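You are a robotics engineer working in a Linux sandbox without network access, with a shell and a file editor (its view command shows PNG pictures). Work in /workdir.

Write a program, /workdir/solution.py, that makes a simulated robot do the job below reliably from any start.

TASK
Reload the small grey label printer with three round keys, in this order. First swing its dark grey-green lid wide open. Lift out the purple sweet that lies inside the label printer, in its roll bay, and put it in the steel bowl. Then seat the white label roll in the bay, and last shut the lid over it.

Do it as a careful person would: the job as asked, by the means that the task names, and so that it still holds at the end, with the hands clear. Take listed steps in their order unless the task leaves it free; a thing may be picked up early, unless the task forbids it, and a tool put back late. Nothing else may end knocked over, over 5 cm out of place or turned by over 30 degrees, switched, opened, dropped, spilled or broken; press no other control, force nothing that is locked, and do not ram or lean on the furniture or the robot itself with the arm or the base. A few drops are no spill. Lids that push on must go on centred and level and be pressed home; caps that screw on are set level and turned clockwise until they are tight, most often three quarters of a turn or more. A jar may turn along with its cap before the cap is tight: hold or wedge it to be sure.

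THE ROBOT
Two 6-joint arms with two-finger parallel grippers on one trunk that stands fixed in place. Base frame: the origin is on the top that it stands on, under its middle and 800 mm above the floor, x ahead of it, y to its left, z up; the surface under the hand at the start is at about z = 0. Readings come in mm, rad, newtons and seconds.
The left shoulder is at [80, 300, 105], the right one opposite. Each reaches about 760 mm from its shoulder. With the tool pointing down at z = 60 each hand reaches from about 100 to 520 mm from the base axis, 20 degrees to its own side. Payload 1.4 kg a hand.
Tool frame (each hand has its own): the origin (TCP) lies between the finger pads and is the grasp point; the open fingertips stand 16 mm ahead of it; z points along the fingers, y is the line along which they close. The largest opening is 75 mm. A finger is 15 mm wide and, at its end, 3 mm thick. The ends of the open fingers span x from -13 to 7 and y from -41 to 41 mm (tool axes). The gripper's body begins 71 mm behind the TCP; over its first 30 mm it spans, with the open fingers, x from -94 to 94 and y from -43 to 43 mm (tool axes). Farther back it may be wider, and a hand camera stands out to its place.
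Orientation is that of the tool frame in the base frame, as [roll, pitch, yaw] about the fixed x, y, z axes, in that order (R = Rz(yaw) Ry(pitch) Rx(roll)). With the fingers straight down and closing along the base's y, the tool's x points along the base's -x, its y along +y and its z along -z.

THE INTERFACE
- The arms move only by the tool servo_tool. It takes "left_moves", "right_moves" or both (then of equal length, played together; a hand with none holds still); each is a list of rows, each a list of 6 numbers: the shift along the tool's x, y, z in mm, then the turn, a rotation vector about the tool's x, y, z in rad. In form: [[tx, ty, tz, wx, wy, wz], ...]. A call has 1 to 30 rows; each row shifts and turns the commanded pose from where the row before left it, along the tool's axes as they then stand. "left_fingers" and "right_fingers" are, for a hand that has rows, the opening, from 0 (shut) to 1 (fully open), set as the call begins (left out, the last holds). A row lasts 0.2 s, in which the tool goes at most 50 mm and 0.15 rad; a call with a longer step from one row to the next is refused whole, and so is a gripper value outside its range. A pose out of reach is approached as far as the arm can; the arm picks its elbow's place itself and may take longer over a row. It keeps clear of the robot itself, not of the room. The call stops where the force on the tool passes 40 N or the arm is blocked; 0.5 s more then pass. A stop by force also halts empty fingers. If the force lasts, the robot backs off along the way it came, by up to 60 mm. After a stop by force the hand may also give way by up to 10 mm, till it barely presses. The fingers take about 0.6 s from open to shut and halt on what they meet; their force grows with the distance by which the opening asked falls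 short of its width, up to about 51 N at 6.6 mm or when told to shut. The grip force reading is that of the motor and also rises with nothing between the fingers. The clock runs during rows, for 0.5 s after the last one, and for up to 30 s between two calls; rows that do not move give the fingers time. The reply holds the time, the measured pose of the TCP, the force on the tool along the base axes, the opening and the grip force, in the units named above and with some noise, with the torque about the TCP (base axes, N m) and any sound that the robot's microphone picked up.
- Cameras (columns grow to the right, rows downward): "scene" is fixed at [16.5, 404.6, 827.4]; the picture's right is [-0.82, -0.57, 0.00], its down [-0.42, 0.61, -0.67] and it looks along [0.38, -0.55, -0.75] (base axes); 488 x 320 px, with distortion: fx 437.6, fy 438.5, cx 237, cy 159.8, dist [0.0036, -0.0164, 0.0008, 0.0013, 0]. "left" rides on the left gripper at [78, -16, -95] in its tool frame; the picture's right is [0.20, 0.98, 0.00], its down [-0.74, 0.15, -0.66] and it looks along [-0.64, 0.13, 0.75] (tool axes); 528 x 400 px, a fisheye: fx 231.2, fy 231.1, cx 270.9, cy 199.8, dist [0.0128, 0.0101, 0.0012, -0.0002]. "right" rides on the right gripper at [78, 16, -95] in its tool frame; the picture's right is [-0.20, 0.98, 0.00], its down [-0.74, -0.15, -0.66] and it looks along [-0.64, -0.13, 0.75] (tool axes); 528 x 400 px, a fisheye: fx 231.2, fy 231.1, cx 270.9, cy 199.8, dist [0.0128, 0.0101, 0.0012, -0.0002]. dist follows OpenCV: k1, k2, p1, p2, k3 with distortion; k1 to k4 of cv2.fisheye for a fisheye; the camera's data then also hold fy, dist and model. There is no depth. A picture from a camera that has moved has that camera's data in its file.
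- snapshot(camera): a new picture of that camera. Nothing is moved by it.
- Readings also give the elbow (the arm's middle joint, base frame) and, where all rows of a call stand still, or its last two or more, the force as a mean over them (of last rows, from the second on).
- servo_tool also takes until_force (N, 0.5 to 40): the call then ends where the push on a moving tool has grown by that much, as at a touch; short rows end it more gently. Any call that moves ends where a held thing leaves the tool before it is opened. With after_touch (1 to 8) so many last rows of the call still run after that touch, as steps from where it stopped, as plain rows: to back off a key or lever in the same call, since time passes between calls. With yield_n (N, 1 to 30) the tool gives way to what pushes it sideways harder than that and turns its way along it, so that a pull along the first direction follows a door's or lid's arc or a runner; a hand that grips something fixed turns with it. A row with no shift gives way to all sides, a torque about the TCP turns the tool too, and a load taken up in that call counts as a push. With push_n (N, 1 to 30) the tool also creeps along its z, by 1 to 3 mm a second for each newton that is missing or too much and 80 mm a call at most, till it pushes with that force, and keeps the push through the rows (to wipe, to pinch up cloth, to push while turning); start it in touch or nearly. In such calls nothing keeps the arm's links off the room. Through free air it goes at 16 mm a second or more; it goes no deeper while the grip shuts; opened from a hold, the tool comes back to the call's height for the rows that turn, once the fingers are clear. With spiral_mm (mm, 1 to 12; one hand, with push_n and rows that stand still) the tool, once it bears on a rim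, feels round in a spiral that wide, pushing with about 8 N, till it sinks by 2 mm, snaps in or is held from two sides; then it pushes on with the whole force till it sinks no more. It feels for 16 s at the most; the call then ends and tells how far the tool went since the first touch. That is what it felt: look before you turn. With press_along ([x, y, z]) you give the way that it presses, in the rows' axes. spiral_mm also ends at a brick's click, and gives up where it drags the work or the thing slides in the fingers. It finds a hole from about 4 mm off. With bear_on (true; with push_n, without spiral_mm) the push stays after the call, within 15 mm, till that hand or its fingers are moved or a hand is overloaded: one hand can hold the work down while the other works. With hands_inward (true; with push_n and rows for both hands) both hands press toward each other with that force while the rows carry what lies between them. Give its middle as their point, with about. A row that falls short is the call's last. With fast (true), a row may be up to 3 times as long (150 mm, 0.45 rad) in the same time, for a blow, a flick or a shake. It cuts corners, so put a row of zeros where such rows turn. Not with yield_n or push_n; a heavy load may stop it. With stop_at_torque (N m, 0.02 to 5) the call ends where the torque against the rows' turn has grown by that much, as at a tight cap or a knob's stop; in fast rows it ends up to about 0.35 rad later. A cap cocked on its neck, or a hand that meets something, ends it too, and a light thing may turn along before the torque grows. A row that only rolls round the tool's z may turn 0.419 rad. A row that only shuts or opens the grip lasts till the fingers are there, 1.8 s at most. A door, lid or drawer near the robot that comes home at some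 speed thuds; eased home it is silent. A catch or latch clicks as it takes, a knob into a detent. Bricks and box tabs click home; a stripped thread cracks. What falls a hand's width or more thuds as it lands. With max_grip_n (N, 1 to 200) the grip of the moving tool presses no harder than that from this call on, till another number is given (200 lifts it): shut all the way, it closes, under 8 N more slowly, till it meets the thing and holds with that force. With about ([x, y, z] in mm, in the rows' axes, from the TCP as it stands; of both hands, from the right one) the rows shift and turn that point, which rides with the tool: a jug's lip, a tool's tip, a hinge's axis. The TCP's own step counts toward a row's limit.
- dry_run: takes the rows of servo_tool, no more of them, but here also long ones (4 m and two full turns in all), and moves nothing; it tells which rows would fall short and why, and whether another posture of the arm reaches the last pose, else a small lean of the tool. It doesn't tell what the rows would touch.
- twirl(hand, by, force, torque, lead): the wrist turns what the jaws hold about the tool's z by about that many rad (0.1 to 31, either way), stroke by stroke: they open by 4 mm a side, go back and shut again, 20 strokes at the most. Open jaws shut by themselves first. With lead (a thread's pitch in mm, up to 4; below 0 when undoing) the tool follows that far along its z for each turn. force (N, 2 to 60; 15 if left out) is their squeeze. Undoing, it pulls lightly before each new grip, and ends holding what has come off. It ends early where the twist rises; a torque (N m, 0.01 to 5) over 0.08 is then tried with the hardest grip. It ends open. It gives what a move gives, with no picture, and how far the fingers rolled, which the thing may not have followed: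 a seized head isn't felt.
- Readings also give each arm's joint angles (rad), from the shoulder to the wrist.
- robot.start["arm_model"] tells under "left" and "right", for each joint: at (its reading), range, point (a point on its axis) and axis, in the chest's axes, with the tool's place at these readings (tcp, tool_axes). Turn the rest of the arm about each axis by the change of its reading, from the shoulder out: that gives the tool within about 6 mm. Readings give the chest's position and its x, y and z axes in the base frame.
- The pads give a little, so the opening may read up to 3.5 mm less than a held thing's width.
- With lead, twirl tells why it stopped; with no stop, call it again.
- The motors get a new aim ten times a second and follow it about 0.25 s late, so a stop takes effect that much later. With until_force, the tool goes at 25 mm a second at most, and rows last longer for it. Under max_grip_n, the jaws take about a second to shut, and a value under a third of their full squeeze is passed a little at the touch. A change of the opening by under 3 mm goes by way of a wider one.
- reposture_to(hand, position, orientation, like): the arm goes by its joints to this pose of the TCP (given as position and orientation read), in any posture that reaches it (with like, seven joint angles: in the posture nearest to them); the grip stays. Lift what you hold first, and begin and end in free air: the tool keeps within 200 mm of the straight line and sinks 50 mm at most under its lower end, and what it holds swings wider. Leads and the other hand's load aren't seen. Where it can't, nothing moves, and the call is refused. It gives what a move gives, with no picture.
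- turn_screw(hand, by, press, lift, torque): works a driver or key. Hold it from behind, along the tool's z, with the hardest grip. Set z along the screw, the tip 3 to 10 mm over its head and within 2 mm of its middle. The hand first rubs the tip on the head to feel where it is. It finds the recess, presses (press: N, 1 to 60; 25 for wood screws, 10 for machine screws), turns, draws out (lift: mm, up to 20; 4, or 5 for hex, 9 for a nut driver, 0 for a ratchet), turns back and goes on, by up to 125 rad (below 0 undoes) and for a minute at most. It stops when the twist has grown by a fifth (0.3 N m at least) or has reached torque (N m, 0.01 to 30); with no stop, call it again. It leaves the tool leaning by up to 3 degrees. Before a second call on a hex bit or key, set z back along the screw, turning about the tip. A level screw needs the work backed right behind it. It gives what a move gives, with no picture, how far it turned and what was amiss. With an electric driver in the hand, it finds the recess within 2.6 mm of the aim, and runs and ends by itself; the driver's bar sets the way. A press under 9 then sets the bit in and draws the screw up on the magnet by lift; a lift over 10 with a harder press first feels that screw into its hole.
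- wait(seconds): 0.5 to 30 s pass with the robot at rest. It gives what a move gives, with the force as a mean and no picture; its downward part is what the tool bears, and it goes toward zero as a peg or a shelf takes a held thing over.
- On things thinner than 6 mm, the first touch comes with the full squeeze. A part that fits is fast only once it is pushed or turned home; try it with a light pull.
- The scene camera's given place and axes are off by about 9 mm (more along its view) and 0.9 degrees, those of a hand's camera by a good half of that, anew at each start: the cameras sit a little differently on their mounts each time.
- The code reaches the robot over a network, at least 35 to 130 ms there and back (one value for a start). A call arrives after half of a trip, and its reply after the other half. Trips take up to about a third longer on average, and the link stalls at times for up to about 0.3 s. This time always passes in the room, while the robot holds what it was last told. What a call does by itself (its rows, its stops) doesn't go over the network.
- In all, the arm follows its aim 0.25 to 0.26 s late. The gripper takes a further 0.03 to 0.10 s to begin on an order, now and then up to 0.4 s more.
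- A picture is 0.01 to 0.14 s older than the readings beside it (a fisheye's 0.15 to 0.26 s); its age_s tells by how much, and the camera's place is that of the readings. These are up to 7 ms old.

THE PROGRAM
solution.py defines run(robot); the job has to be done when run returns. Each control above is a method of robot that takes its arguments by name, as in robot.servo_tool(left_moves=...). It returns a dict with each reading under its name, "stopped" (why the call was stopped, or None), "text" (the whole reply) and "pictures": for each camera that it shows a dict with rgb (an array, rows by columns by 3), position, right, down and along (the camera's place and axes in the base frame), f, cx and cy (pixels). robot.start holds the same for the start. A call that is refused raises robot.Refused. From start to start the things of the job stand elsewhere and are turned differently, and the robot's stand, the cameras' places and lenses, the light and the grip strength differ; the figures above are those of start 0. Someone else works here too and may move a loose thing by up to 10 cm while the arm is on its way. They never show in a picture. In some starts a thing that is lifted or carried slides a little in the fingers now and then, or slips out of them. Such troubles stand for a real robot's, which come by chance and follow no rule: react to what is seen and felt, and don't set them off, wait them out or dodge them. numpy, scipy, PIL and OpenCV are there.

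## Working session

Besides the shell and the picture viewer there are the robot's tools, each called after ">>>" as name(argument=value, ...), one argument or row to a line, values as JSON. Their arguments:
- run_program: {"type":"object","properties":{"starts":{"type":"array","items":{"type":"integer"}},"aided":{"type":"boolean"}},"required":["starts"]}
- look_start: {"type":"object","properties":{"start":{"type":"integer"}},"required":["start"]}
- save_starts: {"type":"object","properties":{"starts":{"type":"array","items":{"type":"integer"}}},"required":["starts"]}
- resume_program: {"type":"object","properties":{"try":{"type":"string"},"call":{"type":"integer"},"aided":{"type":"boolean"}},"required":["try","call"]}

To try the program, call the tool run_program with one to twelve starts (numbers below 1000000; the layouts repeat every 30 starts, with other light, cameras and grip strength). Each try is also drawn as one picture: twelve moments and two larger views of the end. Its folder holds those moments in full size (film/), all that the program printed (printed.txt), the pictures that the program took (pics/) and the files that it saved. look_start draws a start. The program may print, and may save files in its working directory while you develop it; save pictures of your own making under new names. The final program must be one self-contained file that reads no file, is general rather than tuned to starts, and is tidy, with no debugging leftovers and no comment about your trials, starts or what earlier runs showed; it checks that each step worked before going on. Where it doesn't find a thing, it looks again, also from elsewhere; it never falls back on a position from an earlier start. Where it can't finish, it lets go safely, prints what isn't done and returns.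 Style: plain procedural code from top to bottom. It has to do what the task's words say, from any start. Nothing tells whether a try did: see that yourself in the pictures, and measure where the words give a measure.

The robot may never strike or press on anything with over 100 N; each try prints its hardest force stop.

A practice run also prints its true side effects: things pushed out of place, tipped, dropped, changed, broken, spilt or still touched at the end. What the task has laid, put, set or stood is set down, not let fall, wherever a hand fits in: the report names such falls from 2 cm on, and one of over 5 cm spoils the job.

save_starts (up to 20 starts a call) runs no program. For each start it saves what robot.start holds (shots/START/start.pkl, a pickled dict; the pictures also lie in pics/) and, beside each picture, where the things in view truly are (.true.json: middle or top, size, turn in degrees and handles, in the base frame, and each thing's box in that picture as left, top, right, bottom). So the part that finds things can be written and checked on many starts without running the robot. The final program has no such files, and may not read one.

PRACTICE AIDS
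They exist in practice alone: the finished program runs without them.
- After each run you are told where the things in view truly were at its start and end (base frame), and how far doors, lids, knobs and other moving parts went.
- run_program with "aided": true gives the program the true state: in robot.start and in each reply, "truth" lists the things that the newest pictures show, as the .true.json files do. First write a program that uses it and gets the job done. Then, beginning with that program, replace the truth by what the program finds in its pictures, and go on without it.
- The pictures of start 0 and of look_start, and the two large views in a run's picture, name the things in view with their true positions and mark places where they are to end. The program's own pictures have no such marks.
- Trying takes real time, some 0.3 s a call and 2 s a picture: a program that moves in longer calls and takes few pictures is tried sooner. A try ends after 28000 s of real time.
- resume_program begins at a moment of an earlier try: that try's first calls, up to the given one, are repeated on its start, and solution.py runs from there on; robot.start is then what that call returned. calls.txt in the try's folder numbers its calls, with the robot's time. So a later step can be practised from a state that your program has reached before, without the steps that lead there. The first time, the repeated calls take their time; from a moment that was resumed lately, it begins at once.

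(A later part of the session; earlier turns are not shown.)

```bash
cd /workdir && cat src/b_motion.py src/c_printer.py
```

```text
# ---------------------------------------------------------------- moving

def read_tool(hand):
    angles = state.reply[hand + "_orientation"]
    return pose(state.reply[hand + "_position"], Rotation.from_euler("xyz", angles).as_matrix())


def read_joints(hand):
    joints = np.array(state.reply[hand + "_joint angles"])[JOINTS]
    exact = solve(hand, read_tool(hand), joints)
    return joints if exact is None else exact


def tool_now(hand):
    return true_tool(hand, read_joints(hand))


def width(hand):
    return state.reply[hand + "_gripper_width"]


def rows_through(start, poses, step, turn):
    rows = []
    for goal in poses:
        change = gap(goal, start)
        count = int(max(np.linalg.norm(change[:3]) / step, np.linalg.norm(change[3:]) / turn)) + 1
        for _ in range(count):
            axes = start[:3, :3]
            rows.append([*(change[:3] @ axes / count), *np.radians(change[3:] @ axes / count)])
            start = nudge(start, change / count)
    return np.array(rows).tolist()


def play(hand, poses, step=40, turn=8, **options):
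    """Command these poses, as the readings have them. False if the arm didn't get through."""
    rows = rows_through(state.command[hand], poses, step, turn)
    for first in range(0, len(rows), 30):
        state.reply = state.robot.servo_tool(**{hand + "_moves": rows[first:first + 30]}, **options)
        if state.reply["stopped"] or "out of reach" in state.reply["text"]:
            state.command[hand], state.lead[hand] = read_tool(hand), np.zeros(6)
            return False
    state.command[hand] = poses[-1]
    return True


def set_fingers(hand, opening, force=200):
    rows = 2 if opening else 6
    return play(hand, [state.command[hand]] * rows, max_grip_n=force, **{hand + "_fingers": opening / FULL_OPENING})


def slide(hand, poses, step=15, turn=5):
    """Take the tool on straight lines through these true poses."""
    joints, commands = read_joints(hand), []
    for goal in poses:
        joints, margin = joints_for(hand, goal, joints)
        if margin < -0.5:
            return False
        commands.append(nudge(forward(hand, joints), state.lead[hand]))
    return play(hand, commands, step, turn)


def settle(hand, goal, tolerance=1.0, tries=3, most=15):
    """Let the command lead by as much as the soft joints trail it; a larger miss means a touch."""
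    for _ in range(tries):
        miss = gap(goal, tool_now(hand))
        if not tolerance < np.linalg.norm(miss[:3]) < most:
            break
        state.lead[hand] = np.clip(state.lead[hand] + miss * np.repeat([0.8, 0.5], 3), -8, 8)
        slide(hand, [goal])
    return np.linalg.norm(gap(goal, tool_now(hand))[:3]) < tolerance + 3


def rest_pose(hand):
    foot = state.arms[hand].points[0]
    return pose((foot[0] + 270, foot[1] - 15 * SIDE[hand], 200), pointing(0, 22))


def joint_path(corners):
    path = []
    for start, end in zip(corners, corners[1:]):
        count = int(np.abs(end - start).max() / 0.085) + 1
        if np.abs(end - start).max() > 1e-6:
            path += [start + (end - start) * share for share in np.arange(1, count + 1) / count]
    return path or [corners[-1]]


def detours(hand, joints):
    """Postures near this one: as it is, lifted by the shoulder, and drawn in toward the arm's foot."""
    lifted = [joints - (0, lift, 0, 0, 0, 0) for lift in (0, 0.15, 0.3, 0.45)]
    tool = true_tool(hand, joints)
    inward = rotation(Z_AXIS, bearing(hand, tool[:3, 3])) @ (-1, 0, 0.15)
    drawn = [joints_for(hand, pose(inward * distance) @ tool, joints) for distance in (80, 160)]
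    return lifted + [posture for posture, margin in drawn if margin > 0.02]


def route(hand, goal):
    """The shortest of some ways in joint space that keeps the hand and its load clear of things."""
    start, (end, margin) = read_joints(hand), joints_for(hand, goal)
    if margin < 0.02 or head_room(hand, end) < 0:
        return None
    points = np.vstack([hand_points(hand, width(hand)), state.load[hand]])

    def posture_room(joints):
        return room(apply(true_tool(hand, joints), points))

    needed = min(25, posture_room(start) - 3, posture_room(end) - 3)
    overhead = min(0, head_room(hand, start) - 3)
    rest = joints_for(hand, rest_pose(hand))[0]
    corners = [[start, first, *between, last, end]
               for first, between, last in product(detours(hand, start), ([], [rest]), detours(hand, end))]
    for path in sorted(map(joint_path, corners), key=len):
        if all(head_room(hand, joints) > overhead and posture_room(joints) > needed for joints in path):
            return path
    return None


def passes(hand, poses):
    """Whether the robot would get through these poses without meeting itself."""
    poses = poses[::-1][::len(poses) // 25 + 1][::-1]
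    rows = rows_through(state.command[hand], poses, 1000, 170)
    return "fall short" not in state.robot.dry_run(**{hand + "_moves": rows})["text"]


def travel(hand, goal, then=(), step=40):
    """Go to a pose through free air, provided that the poses to follow can be reached too."""
    path = route(hand, goal)
    if path is None:
        return False
    poses = [forward(hand, joints) for joints in path]
    if not passes(hand, poses + [forward(hand, joints_for(hand, later)[0]) for later in then]):
        return False
    state.lead[hand] = np.zeros(6)
    return play(hand, poses + poses[-1:], step)


def park(hand):
    return travel(hand, rest_pose(hand))


def face(hand, point, distance, turn=0, lean=0, tilts=(20, 30, 10, 40, 0, 50)):
    """Point the fingers at a place from some distance, which brings it into the camera's view."""
    for extra, tilt in product((0, 30), tilts):
        goal = backed(pose(point, pointing(bearing(hand, point) + turn, tilt, lean)), distance + extra)
        if reach_margin(hand, [goal]) > 0.05 and hand_room(hand, [goal], width(hand)) > 20 and travel(hand, goal):
            return True
    return False


# ---------------------------------------------------------------- pictures

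def pixels(view, points):
    """Where points of the camera's frame fall in the fisheye picture."""
    across = np.hypot(points[..., 0], points[..., 1]) + 1e-9
    angle = np.arctan2(across, points[..., 2])
    bent = angle * (1 + angle ** 2 * np.polyval(view.dist[::-1], angle ** 2))
    return points[..., :2] * (bent / across)[..., None] * view.focal + view.centre


def project(view, points, camera=None):
    return pixels(view, apply(inverse(view.camera if camera is None else camera), points))


def rays(view, places):
    """The directions, in the base frame, in which these pixels look."""
    flat = (np.asarray(places, float) - view.centre) / view.focal
    bent = angle = np.linalg.norm(flat, axis=-1, keepdims=True)
    for _ in range(8):
        angle = bent / (1 + angle ** 2 * np.polyval(view.dist[::-1], angle ** 2))
    return np.concatenate([unit(flat) * np.sin(angle), np.cos(angle)], -1) @ view.camera[:3, :3].T


def sample(image, places, order=1):
    return map_coordinates(image, [places[..., 1], places[..., 0]], order=order)


def free_pixels(view):
    """The part of the picture that the lens's edge and the hand's own fingers leave free."""
    mask = np.zeros(view.grey.shape, np.uint8)
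    cv2.circle(mask, view.centre.astype(int).tolist(), 258, 1, -1)
    mask[:3] = mask[310:] = 0
    finger = np.array([(x, y, z) for x, z, thickness in ((8, 19, 5), (-14, 19, 5), (-8, -48, 33), (-70, -66, 33),
                                                         (-15, -66, 33)) for y in (-1, thickness)], float)
    for side in (-1, 1):
        corners = project(view, (finger + (0, view.opening / 2, 0)) * (1, side, 1), view.mount)
        cv2.fillConvexPoly(mask, cv2.convexHull(corners.astype(np.int32)), 0)
    return cv2.erode(mask, np.ones((7, 7), np.uint8))


def locate(view):
    """Give a picture its camera's pose by the calibration as it now stands."""
    view.mount = true_mount(view.hand, state.estimate)
    view.camera = true_tool(view.hand, view.joints) @ view.mount
    view.free = free_pixels(view)
    return view


def make_view(hand, picture):
    grey = cv2.GaussianBlur(picture["rgb"].astype(np.float32).mean(2), (0, 0), 0.7)
    return locate(SimpleNamespace(
        hand=hand, joints=read_joints(hand), opening=width(hand), rgb=picture["rgb"],
        grey=grey / np.percentile(grey, 75), dist=np.array(picture["dist"]),
        focal=np.array([picture["f"], picture["fy"]]), centre=np.array([picture["cx"], picture["cy"]])))


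def take_view(hand):
    return make_view(hand, state.robot.snapshot(camera=hand)["pictures"][hand])


def gradients(view, blur):
    smooth = cv2.GaussianBlur(view.grey, (0, 0), blur)
    return np.dstack([cv2.Sobel(smooth, -1, 1, 0), cv2.Sobel(smooth, -1, 0, 1)]) / 8


def across_edges(gradient, places, normals):
    columns = places[..., 0].round().astype(int).clip(0, gradient.shape[1] - 1)
    rows = places[..., 1].round().astype(int).clip(0, gradient.shape[0] - 1)
    return (gradient[rows, columns] * normals).sum(-1)


def edge_normals(view, points, tangents, camera):
    places = project(view, points, camera)
    along = unit(project(view, points + tangents * 0.01, camera) - places)
    return places, along[..., ::-1] * (1, -1)


def find_edges(view, places, normals, reach, least=0.035):
    """Along each normal, the nearest clear step from dark to light, and whether there is one."""
    offsets = np.arange(-reach - 1, reach + 1.01, 0.5)
    profile = sample(view.grey, places[:, None] + normals[:, None] * offsets[:, None])
    rise, offsets = profile[:, 2:] - profile[:, :-2], offsets[1:-1]
    peaks = (rise[:, 1:-1] >= rise[:, :-2]) & (rise[:, 1:-1] >= rise[:, 2:])
    best = (np.minimum(rise[:, 1:-1], 0.12) * peaks * (1 - 0.5 * (offsets[1:-1] / reach) ** 2)).argmax(1)
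    each = np.arange(len(places))
    before, top, after = (rise[each, best + k] for k in range(3))
    found = offsets[best + 1] + 0.25 * np.clip((before - after) / np.minimum(before - 2 * top + after, -1e-6), -2, 2)
    return places + normals * found[:, None], (top > least) & peaks[each, best]


def fit_edges(misses, found, reach, prior, size):
    """Robust least squares on the edges' misses in pixels: the change, the misses left, the information."""
    change = np.zeros(size)
    for _ in range(3):
        value, jacobian = slopes(lambda c: np.r_[misses(c), prior(c)], change)
        weights = np.ones(len(value))
        weights[:len(found)] = found / (1 + (value[:len(found)] * 4 / reach) ** 2)
        information = jacobian.T @ (jacobian * weights[:, None])
        change = change - np.linalg.solve(information, jacobian.T @ (weights * value))
    return change, misses(change), information


# ---------------------------------------------------------------- the hand's own fingers

def calibrate_mount(view):
    """Find how the camera sits on its mount from the outline of the fingers."""
    outline = np.array([[-6.7, 0, 14], [-33, 0, -21], [7.4, 1.9, 14], [6.9, 5.6, -5], [7.5, 11.5, -25]])
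    points, tangents = [], []
    for side in (-1, 1):
        corners = (outline + (0, view.opening / 2, 0)) * (1, side, 1)
        for first, last, count, sense in ((0, 1, 12, -1), (2, 3, 6, 1), (3, 4, 6, 1)):
            points += list(np.linspace(corners[first], corners[last], count))
            tangents += [(corners[last] - corners[first]) * sense * side] * count
    points, nominal = np.array(points), MOUNT[view.hand]
    normals = edge_normals(view, points, np.array(tangents), nominal)[1]
    shifts = np.array(list(product(range(-14, 15), range(-14, 15), range(-14, 15, 2)))) @ nominal[:3, :3].T
    votes = across_edges(gradients(view, 1.5), project(view, points - shifts[:, None], nominal), normals)
    shift = shifts[np.clip(votes, -0.02, 0.06).sum(1).argmax()]
    for reach in (4, 3, 2):
        edges, found = find_edges(view, project(view, points - shift, nominal), normals, reach)
        change, left, _ = fit_edges(lambda c: ((project(view, points - shift - c, nominal) - edges) * normals).sum(1),
                                    found, reach + 1, lambda c: (shift + c) / 7, 3)
        shift = shift + change
    if np.mean(found & (np.abs(left) < 1.2)) > 0.75:
        seen = apply(inverse(nominal), -shift)
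        absorb(lambda estimate: inverse(true_mount(view.hand, estimate))[:3, 3] - seen, np.eye(3), 25)
    locate(view)


# ---------------------------------------------------------------- finding the printer

def drawn_boxes(lid):
    """The printer as it looks; a tone of NaN hides edges that the boxes don't model well."""
    extra = [((-69, -73.7, -1), (69, 118, 5), np.nan), ((-44.2, -70.7, 40.1), (44.2, -65.7, 52.1), np.nan)]
    if lid < 5:
        extra += [((-51.2, -6.4, 42.1), (51.2, 106.3, 87), 0), ((-60.8, -6.4, 42.1), (-51.2, -1.8, 89), np.nan),
                  ((51.2, -6.4, 42.1), (60.8, -1.8, 89), np.nan)]
    else:
        extra += [((-45, 18, 42.1), (45, 82, 85 if state.seated else 60), np.nan),
                  ((-56, 105, 86), (56, 120, 97), np.nan)]
    return printer_boxes(lid, extra)


def cast(boxes, origin, directions):
    """The distance to the first box that each ray meets, and that box's tone."""
    nearest, tones = np.full(len(directions), np.inf), np.ones(len(directions))
    for low, high, tone, frame in boxes:
        start, along = apply(inverse(frame), origin), directions @ frame[:3, :3] + 1e-12
        near = np.minimum((low - start) / along, (high - start) / along).max(1)
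        far = np.maximum((low - start) / along, (high - start) / along).min(1)
        hit = (near < far) & (near > 0) & (near < nearest)
        nearest[hit], tones[hit] = near[hit], tone
    return nearest, tones


def printer_outline():
    """Points along the shut printer's edges, their tangents, and which lie on the lid or round a key."""
    points, tangents, kinds = [], [], []
    for box, axis in product(CASE + [LID], range(3)):
        low, high = box[0][axis] + 4, box[1][axis] - 4
        choices = [np.linspace(low, high, max(0, int((high - low) / 4))) if k == axis else (box[0][k], box[1][k])
                   for k in range(3)]
        for point in product(*choices):
            points.append(point)
            tangents.append(np.eye(3)[axis])
            kinds.append("lid" if box is LID else "case")
    rings = [((x, -43.2, 90.25), 11.3, 16) for x in (-38.1, 0, 38.1)] + [((-55.6, -57.1, 88.2), 2.6, 4)]
    for middle, radius, count in rings:
        for turn in (rotation(Z_AXIS, 360 * k / count) for k in range(count)):
            points.append(middle + radius * turn[:, 0])
            tangents.append(turn[:, 1])
            kinds.append("ring")
    return np.array(points), np.array(tangents), np.array(kinds) == "lid", np.array(kinds) == "ring"


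OUTLINE = printer_outline()


def visible_edges(view, camera, lid, mask):
    """The printer's edges between dark and light that the camera sees, with normals toward the light."""
    points, tangents, on_lid, on_ring = (part.copy() for part in OUTLINE)
    points[on_lid] = apply(lid_frame(lid), points[on_lid])
    tangents[on_lid] = tangents[on_lid] @ lid_frame(lid)[:3, :3].T
    boxes, origin = drawn_boxes(lid), camera[:3, 3]
    sights = unit(points - origin)
    sideways = unit(np.cross(sights, tangents))
    seen = cast(boxes, origin, sights)[0] > np.linalg.norm(points - origin, axis=1) - 1.5
    tones = [cast(boxes, origin, points + k * sideways - origin)[1] for k in (-3, -0.4, 0.4, 3)]
    sense = np.where((tones[0] == tones[1]) & (tones[2] == tones[3]), tones[2] - tones[1], 0)
    sense[on_ring] = sights[on_ring, 2] < -0.3
    places, normals = edge_normals(view, points, tangents, camera)
    sense *= np.sign(((project(view, points + 0.1 * sideways, camera) - places) * normals).sum(1))
    keep = seen & (np.abs(sense) == 1) & (sample(mask, places, 0) > 0)
    return points[keep], places[keep], normals[keep] * sense[keep, None], on_lid[keep]


def swivel_onto_printer(view, camera, lid):
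    """Turn the camera's pose until the printer's edges roughly fall on the picture's."""
    points, _, normals, _ = visible_edges(view, camera, lid, np.ones_like(view.free))
    gradient = gradients(view, 1.6) * view.free[..., None]
    angles = np.arange(-10, 10.1, 0.625)
    turns = Rotation.from_rotvec(list(product(angles, angles, (-4.5, -1.5, 1.5, 4.5))), degrees=True).as_matrix()
    votes = across_edges(gradient, pixels(view, apply(inverse(camera), points[::2]) @ turns), normals[::2])
    return camera @ pose(turn=turns[np.clip(votes, -0.02, 0.04).sum(1).argmax()])


def fit_printer(view, camera, lid, reaches):
    """Fit the camera's pose in the printer's frame, and the lid's angle, to the picture's edges."""
    expected, expected_lid = camera, lid
    for reach in reaches:
        points, places, normals, on_lid = visible_edges(view, camera, lid, view.free)
        if len(points) < 30:
            return None
        edges, found = find_edges(view, places, normals, reach)

        def misses(change):
            moved = np.where(on_lid[:, None], apply(lid_frame(change[6]), points), points)
            return ((project(view, moved, nudge(camera, change)) - edges) * normals).sum(1)

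        def prior(change):
            return np.r_[gap(nudge(camera, change), expected) / np.repeat([10, 4], 3),
                         (lid + change[6] - expected_lid) / (8 if expected_lid > 5 else 0.5)]

        change, left, information = fit_edges(misses, found, reach, prior, 7)
        camera, lid = nudge(camera, change), lid + change[6]
    good = found & (np.abs(left) < 1.2)
    return SimpleNamespace(camera=camera, lid=lid, share=good.mean(), count=good.sum(), lid_count=good[on_lid].sum(),
                           lid_share=(good[on_lid].sum() + 5) / (on_lid.sum() + 5), noise=np.linalg.inv(information))


def printer_guesses(view):
    """Places where a dark lid or bay lies next to a light panel with three keys, best first."""
    cell, height = 4.0, 90
    grid = np.stack(np.meshgrid(np.arange(-130, 131), np.arange(-130, 131)), -1) * cell + view.camera[:2, 3]
    places = project(view, np.dstack([grid, np.full(grid.shape[:2], height)]))
    plan = np.where(sample(view.free, places, 0), sample(view.grey, places).clip(0, 1), 0.75).astype(np.float32)
    guesses = []
    for yaw in range(0, 360, 8):
        x, y = np.moveaxis((grid[94:167, 94:167] - grid[130, 130]) @ rotation(Z_AXIS, yaw)[:2, :2], -1, 0)
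        dark = ((abs(x) < 59) & (y > -4) & (y < 109)) | (np.hypot(np.minimum(abs(x), abs(abs(x) - 38)), y + 43) < 11)
        within = (abs(x) < 70) & (y > -66) & (y < 119)
        pattern = np.where(dark, -1 / dark.sum(), within / (within & ~dark).sum()).astype(np.float32)
        _, score, _, (column, row) = cv2.minMaxLoc(cv2.filter2D(plan, -1, pattern))
        guesses.append((score, *grid[row, column], yaw))
    return [np.array(guess[1:]) for guess in sorted(guesses, reverse=True)[:6]]


def trust_printer(view, fit):
    """Take a good fit into the calibration; a printer that has moved is placed anew."""
    if fit.share < 0.7 or fit.count < 70 or fit.lid_share < 0.55:
        return False

    def miss(estimate):
        camera = true_tool(view.hand, view.joints, estimate) @ true_mount(view.hand, estimate)
        return gap(inverse(printer_frame(estimate)) @ camera, fit.camera)

    noise = fit.noise[:6, :6] + np.diag([0.6] * 3 + [0.2] * 3) ** 2
    if not absorb(miss, noise, 40):
        doubt = state.doubt.copy()
        doubt_printer(40, 15)
        if fit.share < 0.8 or not absorb(miss, noise, 40):
            state.doubt = doubt
            return False
    state.lid, view.fit = fit.lid, fit
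    locate(view)
    return True


def see_printer(view, lids=None):
    """Find the printer in a picture: where it was last, else anywhere; with the lid at one of these angles."""
    lids = lids or [state.lid or 0]

    def fits(swivel):
        camera = inverse(printer_frame()) @ view.camera
        tries = [fit_printer(view, swivel_onto_printer(view, camera, lid) if swivel else camera, lid) for lid in lids]
        return any(trust_printer(view, fit) for fit in sorted(filter(None, tries), key=lambda f: -f.share * f.count))

    if state.lid is not None and (fits(False) or fits(True)):
        return True
    before = state.estimate.copy(), state.doubt.copy()
    for guess in printer_guesses(view):
        state.estimate[30:] = guess
        doubt_printer(100, 30)
        if fits(True):
            return True
        state.estimate, state.doubt = before[0].copy(), before[1].copy()
    return False
```

```bash
cd /workdir && cat src/e_job.py
```

```text
# ---------------------------------------------------------------- looking about

def sweep_points(hand, distances, turns, height):
    foot = state.arms[hand].points[0] * (1, 1, 0)
    return [foot + rotation(Z_AXIS, -SIDE[hand] * turn) @ (distance, 0, height)
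            for distance in distances for turn in turns]


def look_at_printer(hand, turn=0, lean=0, lids=None):
    if not face(hand, apply(printer_frame(), (0, 10, 88)), 115, turn, lean):
        return None
    view = take_view(hand)
    return view if see_printer(view, lids) else None


def find_printer():
    for hand in HANDS:
        for point in sweep_points(hand, (370, 480), (50, 25, 75, 0), 88):
            if face(hand, point, 130):
                view = take_view(hand)
                calibrate_mount(view)
                if see_printer(view):
                    return hand
        park(hand)
    raise Stuck("the printer wasn't found")


def calibrate(hand):
    """Look at the printer from several sides, so that this arm's errors become known."""
    good = 0
    for turn, lean in ((0, 0), (-35, -20), (35, 20), (-15, 10), (15, -10), (0, 0)):
        if good < 3 and face(hand, apply(printer_frame(), (0, 10, 88)), 115, turn, lean):
            view = take_view(hand)
            calibrate_mount(view)
            good += see_printer(view)
    if good < 2:
        raise Stuck(f"the {hand} hand's camera doesn't make out the printer")


def use(hand):
    """Get the other hand out of the way."""
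    if state.busy not in (None, hand):
        park(state.busy)
    state.busy = hand


def search(find, looks):
    """Look from one place after the other; returns the hand that saw the thing, and the thing."""
    for hand, point, distance, turn in looks:
        use(hand)
        if face(hand, point, distance, turn):
            thing = find(take_view(hand))
            if thing is not None:
                return hand, thing
    return None, None


# ---------------------------------------------------------------- the lid

def fin_pose(side, tilt, angle, standoff=0):
    """The tool's pose for pinching the lid's fin from one side, with the lid at this angle."""
    turn = pointing(90 + 90 * side, tilt)
    corner = np.array([side * (standoff - 10), FIN_Y, LID_TOP + 2 + standoff / 5])
    return printer_frame() @ lid_frame(angle) @ pose(corner - turn @ (7.4, 0, TIP), turn)


def plan_swing(opening):
    """The hand, side and tilt with which the arm can follow the lid's arc, and the arc's end."""
    plans = []
    for hand, side, tilt in product(HANDS, (1, -1), range(55, 80, 4)):
        for end in range(LID_WIDE, 88, -3) if opening else [0]:
            arc = [fin_pose(side, tilt, angle) for angle in np.linspace(state.lid, end, 5)]
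            margin = reach_margin(hand, [fin_pose(side, tilt, state.lid, 55), *arc, fin_pose(side, tilt, end, 55)])
            if margin > -0.03:
                plans.append((end + 100 * min(margin, 0.08) - tilt / 5, hand, side, tilt, end))
    return max(plans)[1:] if plans else None


def swing_lid(opening):
    plan = plan_swing(opening)
    if plan is None:
        raise Stuck("the lid's arc is out of reach")
    hand, side, tilt, end = plan
    use(hand)
    set_fingers(hand, 30)
    if not travel(hand, fin_pose(side, tilt, state.lid, 55)):
        return
    doubt_printer(1, 0.5)
    if not see_printer(take_view(hand)) and look_at_printer(hand, lids=[0, state.lid]) is not None:
        return
    start = state.lid
    near, grip = fin_pose(side, tilt, start, 25), fin_pose(side, tilt, start)
    reached = start
    if slide(hand, [fin_pose(side, tilt, start, 55), near]) and settle(hand, near) and slide(hand, [grip], 8):
        settle(hand, grip, 1.5, 1, 4)
        set_fingers(hand, 0, 30)
        if 2.5 < width(hand) < 9:
            eased = (1 - np.cos(np.linspace(0, np.pi, 28)[1:])) / 2
            arcs = [start + (end - start) * eased] if opening else [start + (9 - start) * eased, np.linspace(9, 0.5, 24)]
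            for arc in arcs:
                slide(hand, [fin_pose(side, tilt, angle) for angle in arc], turn=8)
            held = inverse(printer_frame()) @ tool_now(hand)
            reached = -heading(held[1:3, 1] * -side)
        set_fingers(hand, 30)
    state.lid = max(0, reached)
    slide(hand, [fin_pose(side, tilt, state.lid, 55)])
    doubt_printer(3, 1.5)
    lids = [0] if state.lid < 5 else [state.lid, 0]
    if not see_printer(take_view(hand), lids):
        look_at_printer(hand, lids=lids)


def open_lid():
    for _ in range(4):
        if state.lid < 88:
            swing_lid(True)
    if state.lid < 88:
        raise Stuck("the lid doesn't stay open")


def shut_lid():
    for _ in range(4):
        if state.lid > 2:
            swing_lid(False)
    if state.lid > 2:
        raise Stuck("the lid doesn't shut")


# ---------------------------------------------------------------- picking up

def sweet_grasps(hand, sweet):
    """Ways to pinch the sweet across its width, each with a cost; the fingertips keep off the ribs."""
    grasps = []
    tips = [(x, side * (SWEET_OPENING / 2 + 2), TIP) for x in (-7, 0, 7) for side in (-1, 1)]
    for flip, skew, ahead, tilt, lean in product((0, 180), (0, -7, 7, -14, 14), (0, 3), range(5, 45, 5), (0, -8, 8)):
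        yaw = sweet.yaw + flip + skew
        if abs(wrapped(yaw - bearing(hand, sweet.middle))) < 110:
            tip = sweet.middle + rotation(Z_AXIS, yaw)[:, 0] * ahead
            tip[2] = max(2, tip[2] - 6.5) + 7 * np.sin(np.radians(tilt))
            grasp = backed(pose(tip, pointing(yaw, tilt, lean)), TIP)
            to_ribs = min(box_room(apply(inverse(printer_frame()) @ grasp, tips), *rib) for rib in RIBS)
            cost = abs(skew) / 5 + ahead / 5 + abs(lean) / 3 + abs(tilt - 22) / 10 + 2 * max(0, 4 - to_ribs)
            grasps.append((cost, grasp))
    return grasps


def roll_grasps(hand, roll):
    """Ways to grip the roll across its axis. What stands beyond it, outside the space between the arms,
    isn't known, so it costs to reach low into that."""
    grasps, points = [], hand_points(hand, 60)
    for flip, tilt, lean in product((0, 180), range(-10, 40, 5), range(-30, 31, 10)):
        if abs(wrapped(roll.yaw + flip - bearing(hand, roll.middle))) < 115:
            grasp = backed(pose(roll.middle, pointing(roll.yaw + flip, tilt, lean)), 6.5)
            body = apply(grasp, points)
            beyond = np.minimum(SIDE[hand] * (body[:, 1] - roll.middle[1]) - 45, 125 - body[:, 2]).max()
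            grasps.append((abs(tilt - 15) / 5 + max(0, 5 - tilt) + abs(lean) / 6 + max(0, beyond) / 2, grasp))
    return grasps


def go_to_best(hand, choices, opening, plenty):
    """Of (cost, way) pairs, travel to the first pose of the way with the most room that can be followed."""
    ranked = []
    for cost, way in choices:
        space = hand_room(hand, [way[0], nudge(way[-1], gap(way[0], way[-1]) / 3), way[-1]], opening)
        if space > 1:
            ranked.append((cost - min(space, plenty), len(ranked), way))
    tried = 0
    for _, _, way in sorted(ranked):
        if tried < 25 and reach_margin(hand, way) > 0.04:
            tried += 1
            if travel(hand, way[0], way[1:], 25 if len(state.load[hand]) else 40):
                return way
    return None


def thing_frame(thing):
    return pose(thing.middle, rotation(Z_AXIS, thing.yaw))


def pick_up(hand, thing, find, grasps, size, opening, force):
    """Grip a thing and lift it. Returns its pose in the tool's frame, or None."""
    set_fingers(hand, opening)
    for _ in range(4):
        choices = [(cost, [backed(grasp, 70), grasp]) for cost, grasp in grasps(hand, thing)]
        way = go_to_best(hand, choices, opening, 12)
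        if way is None:
            return None
        view = take_view(hand)
        if on_printer(thing.middle):
            doubt_printer(1, 0.5)
            see_printer(view)
        before, thing = thing, find(view)
        if thing is None:
            return None
        thing.yaw = before.yaw + wrapped(thing.yaw - before.yaw, 180)
        if np.linalg.norm(thing.middle - before.middle) < 8 and abs(thing.yaw - before.yaw) < 6:
            break
    else:
        return None
    grasp = thing_frame(thing) @ inverse(thing_frame(before)) @ way[-1]
    near = backed(grasp, 28)
    if slide(hand, [backed(grasp, 70), near]) and settle(hand, near) and slide(hand, [grasp], 8):
        settle(hand, grasp, 1.2, 1, 4)
        set_fingers(hand, 0, force)
        if size - 8 < width(hand) < size + 6:
            held = inverse(tool_now(hand)) @ thing_frame(thing)
            held[1, 3] = 0
            state.origin[hand] = grasp
            state.load[hand] = apply(held, list(product((-30, 0, 30), (-size / 2, size / 2), (-size / 2, size / 2))))
            slide(hand, [backed(grasp, 5, 12), backed(grasp, 60, 15)], 10)
            if holds(hand, size):
                return held
    let_go(hand, opening)
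    slide(hand, [backed(grasp, 70)])
    return None


def holds(hand, size):
    return width(hand) > size - 8


def let_go(hand, opening):
    set_fingers(hand, opening)
    state.load[hand], state.origin[hand] = np.zeros((0, 3)), None


def on_printer(point):
    x, y, _ = apply(inverse(printer_frame()), point)
    return abs(x) < 62 and abs(y) < 112


# ---------------------------------------------------------------- the sweet

def locate_bowl():
    looks = [(hand, point, 190, 0) for hand in HANDS for point in sweep_points(hand, (450,), (15, 40, -15), 40)]
    if state.bowl is not None:
        looks = [(state.bowl_hand, state.bowl + (0, 0, 40), 190, turn) for turn in (0, 25)] + looks
    hand, bowl = search(find_bowl, looks)
    if bowl is None:
        raise Stuck("the bowl wasn't found")
    state.bowl = bowl
    state.bowl_hand = min(HANDS, key=lambda hand: np.linalg.norm(bowl - state.arms[hand].points[0]))


def locate_sweet(hand, lost_at):
    bay = apply(printer_frame(), (0, BAY_MIDDLE, 50))
    front = wrapped(state.estimate[32] + 90 - bearing(hand, bay))
    looks = [(hand, bay, 115, np.clip(front + turn, -60, 60)) for turn in (0, 30)]
    around = [(hand, point, 170, 0) for point in sweep_points(hand, (350, 220, 450), (30, 55, 5, 80), 0)]
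    under = [(hand, lost_at * (1, 1, 0), 170, 0)] if lost_at is not None else []
    looks = looks[:1] + under + looks[1:] + [(hand, state.bowl + (0, 0, 10), 140, 0)] + around
    return search(find_sweet, looks)[1]


def in_bowl(sweet):
    return np.linalg.norm((sweet.middle - state.bowl)[:2]) < BOWL_RADIUS - 25


def bowl_ways(hand, held):
    choices = []
    upright = rotation(Z_AXIS, -heading(-held[0, :3])) @ held[:3, :3].T
    for turn, tilt in product((0, -20, 20, -40, 40), (0, 5, -5, 10, 15, 20, 25)):
        axes = rotation(Z_AXIS, bearing(hand, state.bowl) + turn) @ rotation(Y_AXIS, -tilt) @ upright
        place = pose(state.bowl + (0, 0, BOWL_FLOOR + SWEET_HEIGHT / 2 + 1.5 + abs(tilt) / 3) - axes @ held[:3, 3], axes)
        choices.append((abs(turn) / 20 + abs(tilt) / 4, [backed(place, 40, 60), place]))
    return choices


def put_in_bowl(hand, held):
    for _ in range(4):
        way = go_to_best(hand, bowl_ways(hand, held), SWEET_WIDTH, 15)
        if not holds(hand, SWEET_WIDTH):
            return False
        before, bowl = state.bowl, find_bowl(take_view(hand))
        if bowl is None:
            locate_bowl()
            continue
        state.bowl = bowl
        if way is not None and np.linalg.norm(bowl - before) < 15:
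            above, place = (pose(bowl - before) @ tool for tool in way)
            near = backed(place, 0, 15)
            if slide(hand, [above, near]) and settle(hand, near, 1.5) and slide(hand, [place], 5):
                let_go(hand, 40)
                slide(hand, [near, above])
                return True
            slide(hand, [above])
    if holds(hand, SWEET_WIDTH):
        raise Stuck("the bowl can't be reached")
    return False


def move_sweet():
    hand, lost_at = state.bowl_hand, None
    sweet = locate_sweet(hand, lost_at)
    for _ in range(6):
        if sweet is None:
            raise Stuck("the sweet wasn't found")
        if in_bowl(sweet):
            return
        held = pick_up(hand, sweet, find_sweet, sweet_grasps, SWEET_WIDTH, SWEET_OPENING, 18)
        placed = held is not None and put_in_bowl(hand, held)
        sweet = find_sweet(take_view(hand)) if placed else None
        if sweet is None:
            lost_at = tool_now(hand)[:3, 3] if held is not None else lost_at
            let_go(hand, FULL_OPENING)
            sweet = locate_sweet(hand, lost_at)
    if sweet is None or not in_bowl(sweet):
        raise Stuck("the sweet can't be carried")


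# ---------------------------------------------------------------- the roll

def locate_roll(hints):
    looks = [(hand, point * (1, 1, 0), 150, 0) for hand, point in hints]
    for distances, hand in product(((230,), (370,)), sorted(HANDS, key=lambda hand: hand == state.bowl_hand)):
        looks += [(hand, point, 165, 0) for point in sweep_points(hand, distances, (35, 75, -5), 0)]
    return search(find_roll, looks)


def in_bay(roll):
    x, y, z = apply(inverse(printer_frame()), roll.middle)
    return (abs(x) < 25 and abs(y - BAY_MIDDLE) < 9 and abs(z - BAY_FLOOR - ROLL_RADIUS) < 6
            and abs(wrapped(roll.yaw - state.estimate[32], 180)) < 12)


def bay_ways(held):
    """Ways to lower the roll, level and across the printer, between the bay's ribs."""
    choices = []
    level = np.degrees(np.arctan(held[2, 0] / -held[0, 0]))
    for yaw, extra, swing, lean in product((0, 180), (0, 4, 8, 12, 16, 20), (0, 10, 20), (0, -8, 8)):
        way = []
        for rise, tilt in ((70, extra + swing), (35, extra + swing / 2), (0.5 + extra / 2, extra)):
            axes = pointing(yaw, level + tilt, lean)
            middle = np.array([0, BAY_MIDDLE, BAY_FLOOR + ROLL_RADIUS + rise])
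            way.append(printer_frame() @ pose(middle - axes @ held[:3, 3], axes))
        choices.append((extra + swing / 5 + abs(lean) / 4, way))
    return choices


def put_in_bay(hand, held):
    for _ in range(4):
        way = go_to_best(hand, bay_ways(held), 54, 12)
        if not holds(hand, 2 * ROLL_RADIUS):
            return False
        view, before, was_held = take_view(hand), printer_frame(), held
        doubt_printer(1, 0.5)
        if not see_printer(view):
            look_at_printer(hand)
            continue
        held = roll_in_hand(view, held)
        moved = np.r_[gap(printer_frame(), before), gap(held, was_held)]
        if way is not None and np.abs(moved).max() < 4:
            above, lower, seat = (printer_frame() @ inverse(before) @ tool for tool in way)
            if slide(hand, [above, lower], 10) and settle(hand, lower) and slide(hand, [seat], 6):
                let_go(hand, 54)
                state.seated = True
                slide(hand, [lower, above])
                return True
            slide(hand, [lower, above])
    if holds(hand, 2 * ROLL_RADIUS):
        raise Stuck("the bay can't be reached")
    return False


def seat_roll():
    hand, roll = locate_roll([])
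    for _ in range(6):
        if roll is None:
            raise Stuck("the roll wasn't found")
        if in_bay(roll):
            return
        hints = [(hand, roll.middle)]
        held = pick_up(hand, roll, find_roll, roll_grasps, 2 * ROLL_RADIUS, 62, 25)
        placed = held is not None and put_in_bay(hand, held)
        roll = find_roll(take_view(hand)) if placed else None
        if roll is None:
            hints = [(hand, tool_now(hand)[:3, 3])] * (held is not None) + hints
            let_go(hand, FULL_OPENING)
            hand, roll = locate_roll(hints)
    if roll is None or not in_bay(roll):
        raise Stuck("the roll can't be seated")


# ---------------------------------------------------------------- the job

def begin(robot):
    state.robot, state.reply = robot, robot.start
    state.arms = {hand: arm_model(robot.start, hand) for hand in HANDS}
    state.estimate, state.doubt = np.zeros(33), np.diag(np.array(ARM_DOUBT * 2 + [0] * 3) ** 2)
    state.command = {hand: read_tool(hand) for hand in HANDS}
    state.lead = {hand: np.zeros(6) for hand in HANDS}
    state.load = {hand: np.zeros((0, 3)) for hand in HANDS}
    state.origin = {hand: None for hand in HANDS}
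    state.lid = state.bowl = state.bowl_hand = state.busy = None
    state.seated = False


def survey():
    for hand in HANDS:
        park(hand)
    state.busy = find_printer()
    calibrate(state.busy)
    others = [hand for hand in HANDS if hand != state.busy]
    locate_bowl()
    use(others[0])
    calibrate(others[0])


def clear_hands():
    """Set down whatever is still held where it was taken, and draw both hands away."""
    for hand in HANDS:
        origin = state.origin[hand]
        if origin is not None and width(hand) > 5 and travel(hand, backed(origin, 60, 15)):
            slide(hand, [backed(origin, 5, 12), origin], 8)
            let_go(hand, width(hand) + 12)
            slide(hand, [backed(origin, 70)])
        park(hand)


def run(robot):
    begin(robot)
    steps = [("find the printer and the bowl", survey), ("open the lid", open_lid),
             ("put the sweet in the bowl", move_sweet), ("seat the roll", seat_roll), ("shut the lid", shut_lid)]
    try:
        while steps:
            steps[0][1]()
            steps.pop(0)
        print("Done: the sweet is in the bowl, the roll is seated and the lid is shut.")
    except (Stuck, robot.Refused) as reason:
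        print(f"Stopped: {reason}. Not done: {'; '.join(name for name, _ in steps)}.")
    clear_hands()
```

```bash
cd /workdir && cat src/z_truth.py src/z_debug.py lib.py ed.py lg.sh
```

```text
def _mine(p):
    t=TRUTH['label printer'];return apply(printer_frame()@inverse(pose([*t['centre'][:2],0],rotation(Z_AXIS,t['yaw']))),p)
def _t(name,view):
    t=[t for t in view.truth if t['name']==name]
    if not t:return None
    t=t[0];uv=project(view,_mine(t['centre']))
    if not sample(view.free,uv[None],0)[0]:return None
    return SimpleNamespace(middle=_mine(t['centre']),yaw=t['yaw']+(90. if 'sweet' in name else 0.))
def find_sweet(view):return _t('purple sweet',view)
def find_roll(view):return _t('label roll',view)
def find_bowl(view):
    t=[t for t in view.truth if t['name']=='steel mixing bowl']
    return _mine(t[0]['centre'])*(1,1,0) if t else None
def roll_in_hand(view,held):return held


import pickle,time,sys,traceback
np.set_printoptions(precision=1,suppress=True,linewidth=200)
TRUTH={};VIEWS=[];LOGF=open('log.txt','w')
def log(*a):print(*a,file=LOGF,flush=True)
def _note(r):
    for t in r.get('truth',[]):TRUTH[t['name']]=t
def _f(r):
    if isinstance(r,SimpleNamespace):return ' '.join('%s=%s'%(k,np.round(v,1)) for k,v in vars(r).items() if np.size(v)<4 and not isinstance(v,(str,SimpleNamespace)))
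    if isinstance(r,np.ndarray) and r.shape==(4,4):return 'P%s z%s'%(r[:3,3],(r[:3,2]*100).round())
    if isinstance(r,list):return '[%d %s]'%(len(r),_f(r[-1]) if r and isinstance(r[-1],np.ndarray) else '')
    if callable(r):return r.__name__
    return str(np.round(r,1)) if isinstance(r,(float,np.ndarray)) else str(r)[:100]
def take_view(hand):
    r=state.robot.snapshot(camera=hand);_note(r);v=make_view(hand,r['pictures'][hand]);v.truth=r.get('truth',[])
    v.by=[f.name for f in traceback.extract_stack()[-8:-1] if f.name!='w'];v.n=len(VIEWS);v.clock=state.reply['clock'];v.load=len(state.load[hand])
    v.st=SimpleNamespace(lid=state.lid,bowl=state.bowl,seated=state.seated,estimate=state.estimate.copy(),doubt=state.doubt.copy())
    VIEWS.append(v);log('  view',v.n,hand,v.by[-3:],'t',v.clock,'lid true',TRUTH.get('lid of the label printer',{}).get('now'));return v
def _wrap(name,extra=None,args=True):
    f=globals()[name]
    def w(*a,**k):
        t=time.process_time();r=f(*a,**k);log(name,*([_f(x) for x in a if not hasattr(x,'rgb')] if args else ()),'->',_f(r),extra(*a) if extra else '','(%.1fs)'%(time.process_time()-t) if time.process_time()-t>1 else '');return r
    w.__name__=name;globals()[name]=w
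def _mv(hand,*a):
    r=state.reply;ex=[l for l in r['text'].split('\n') if not l.startswith(('clock','left_','right_','chest','stops so')) and 'allow a turn' not in l]
    return 't%.1f e%s F%s w%.1f/%.0f %s'%(r['clock'],gap(read_tool(hand),nudge(state.command[hand],-state.lead[hand])),np.round(r[hand+'_ft_force']),width(hand),r[hand+'_finger_force'],ex or '')
for _n in('slide','settle','travel','set_fingers'):_wrap(_n,_mv)
_wrap('see_printer',lambda v,*a:'%.2f n%d lid %.1f (%.2f n%d) %s'%(v.fit.share,v.fit.count,v.fit.lid,v.fit.lid_share,v.fit.lid_count,state.estimate[30:]) if hasattr(v,'fit') else '',False)
for _n in('plan_swing','find_sweet','find_bowl','find_roll','roll_in_hand','go_to_best','pick_up'):_wrap(_n,None,False)
_run=run
def run(robot):
    _note(robot.start)
    try:_run(robot)
    except Exception:log(traceback.format_exc());print(traceback.format_exc()[-600:])
    log(state.estimate[:30].reshape(2,15))
    pickle.dump((state.arms,state.estimate,[{k:x for k,x in vars(v).items() if k not in('grey','free')} for v in VIEWS]),open('views.pkl','wb'))
import pickle,time,sys,glob,os
for f in ['a_geom','b_motion','c_printer','d_things','e_job']:
    if os.path.exists(f'src/{f}.py'):exec(open(f'src/{f}.py').read())
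np.set_printoptions(precision=1,suppress=True,linewidth=170)
def load(run):
    if not os.path.isdir(run):run=sorted(glob.glob('runs/%s*'%run))[-1]
    state.arms,state.estimate,V=pickle.load(open(run+'/views.pkl','rb'));out=[]
    state.lid=state.bowl=None;state.seated=False
    for v in V:
        v=SimpleNamespace(**v);g=cv2.GaussianBlur(v.rgb.astype(np.float32).mean(2),(0,0),0.7);v.grey=g/np.percentile(g,75);v.free=free_pixels(v);v.run=run;out.append(v)
    return out
def restore(v):
    for k,x in vars(v.st).items():setattr(state,k,x.copy() if hasattr(x,'copy') else x)
def arm_pts(h,q):
    F=links(h,q);return np.array([apply(f,p) for f,p in zip(F,state.arms[h].points)])
def tri(obs):
    A=np.zeros((3,3));b=np.zeros(3)
    for v,uv in obs:
        d=rays(v,uv);M=np.eye(3)-np.outer(d,d);A+=M;b+=M@v.camera[:3,3]
    return np.linalg.solve(A,b)
def big(v,s=2):return cv2.resize(((v.rgb[:310,:,::-1]/255.)**.7*255).astype(np.uint8),None,fx=s,fy=s,interpolation=cv2.INTER_CUBIC)
def dots(im,P,col,s=2,r=1):
    for p in P:cv2.circle(im,(int((p[0]+.5)*s),int((p[1]+.5)*s)),r,col,-1)
def drawfit(v,fit,s=2):
    im=big(v,s);pts,pl,N,_=visible_edges(v,fit.camera,fit.lid,v.free);m,ok=find_edges(v,pl,N,2.5);g=ok&(np.abs(((m-pl)*N).sum(1))<1.2)
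    dots(im,pl[g],(0,255,0),s);dots(im,pl[~g],(0,0,255),s,2);return im
def save(ims,nc=2):
    while len(ims)%nc:ims.append(ims[0]*0)
    cv2.imwrite('m.png',np.vstack([np.hstack(ims[i:i+nc]) for i in range(0,len(ims),nc)]))
def sub(f,a,b,n=1):
    s=open('/workdir/src/'+f).read();assert a in s,(f,a);open('/workdir/src/'+f,'w').write(s.replace(a,b) if n==0 else s.replace(a,b,n))
def between(f,a,b,new):
    s=open('/workdir/src/'+f).read();i=s.index(a);j=s.index(b,i) if b else len(s);open('/workdir/src/'+f,'w').write(s[:i]+new+s[j:])
#!/bin/bash
# lg.sh RUN [grep pattern]
f=$(ls -d /workdir/runs/$1* | tail -1)/log.txt
sed 's/ z\[[^]]*\]//g; s/  */ /g' $f | grep -v "^settle.*True" | grep -E "${2:-.}" | cut -c1-${3:-170}
```

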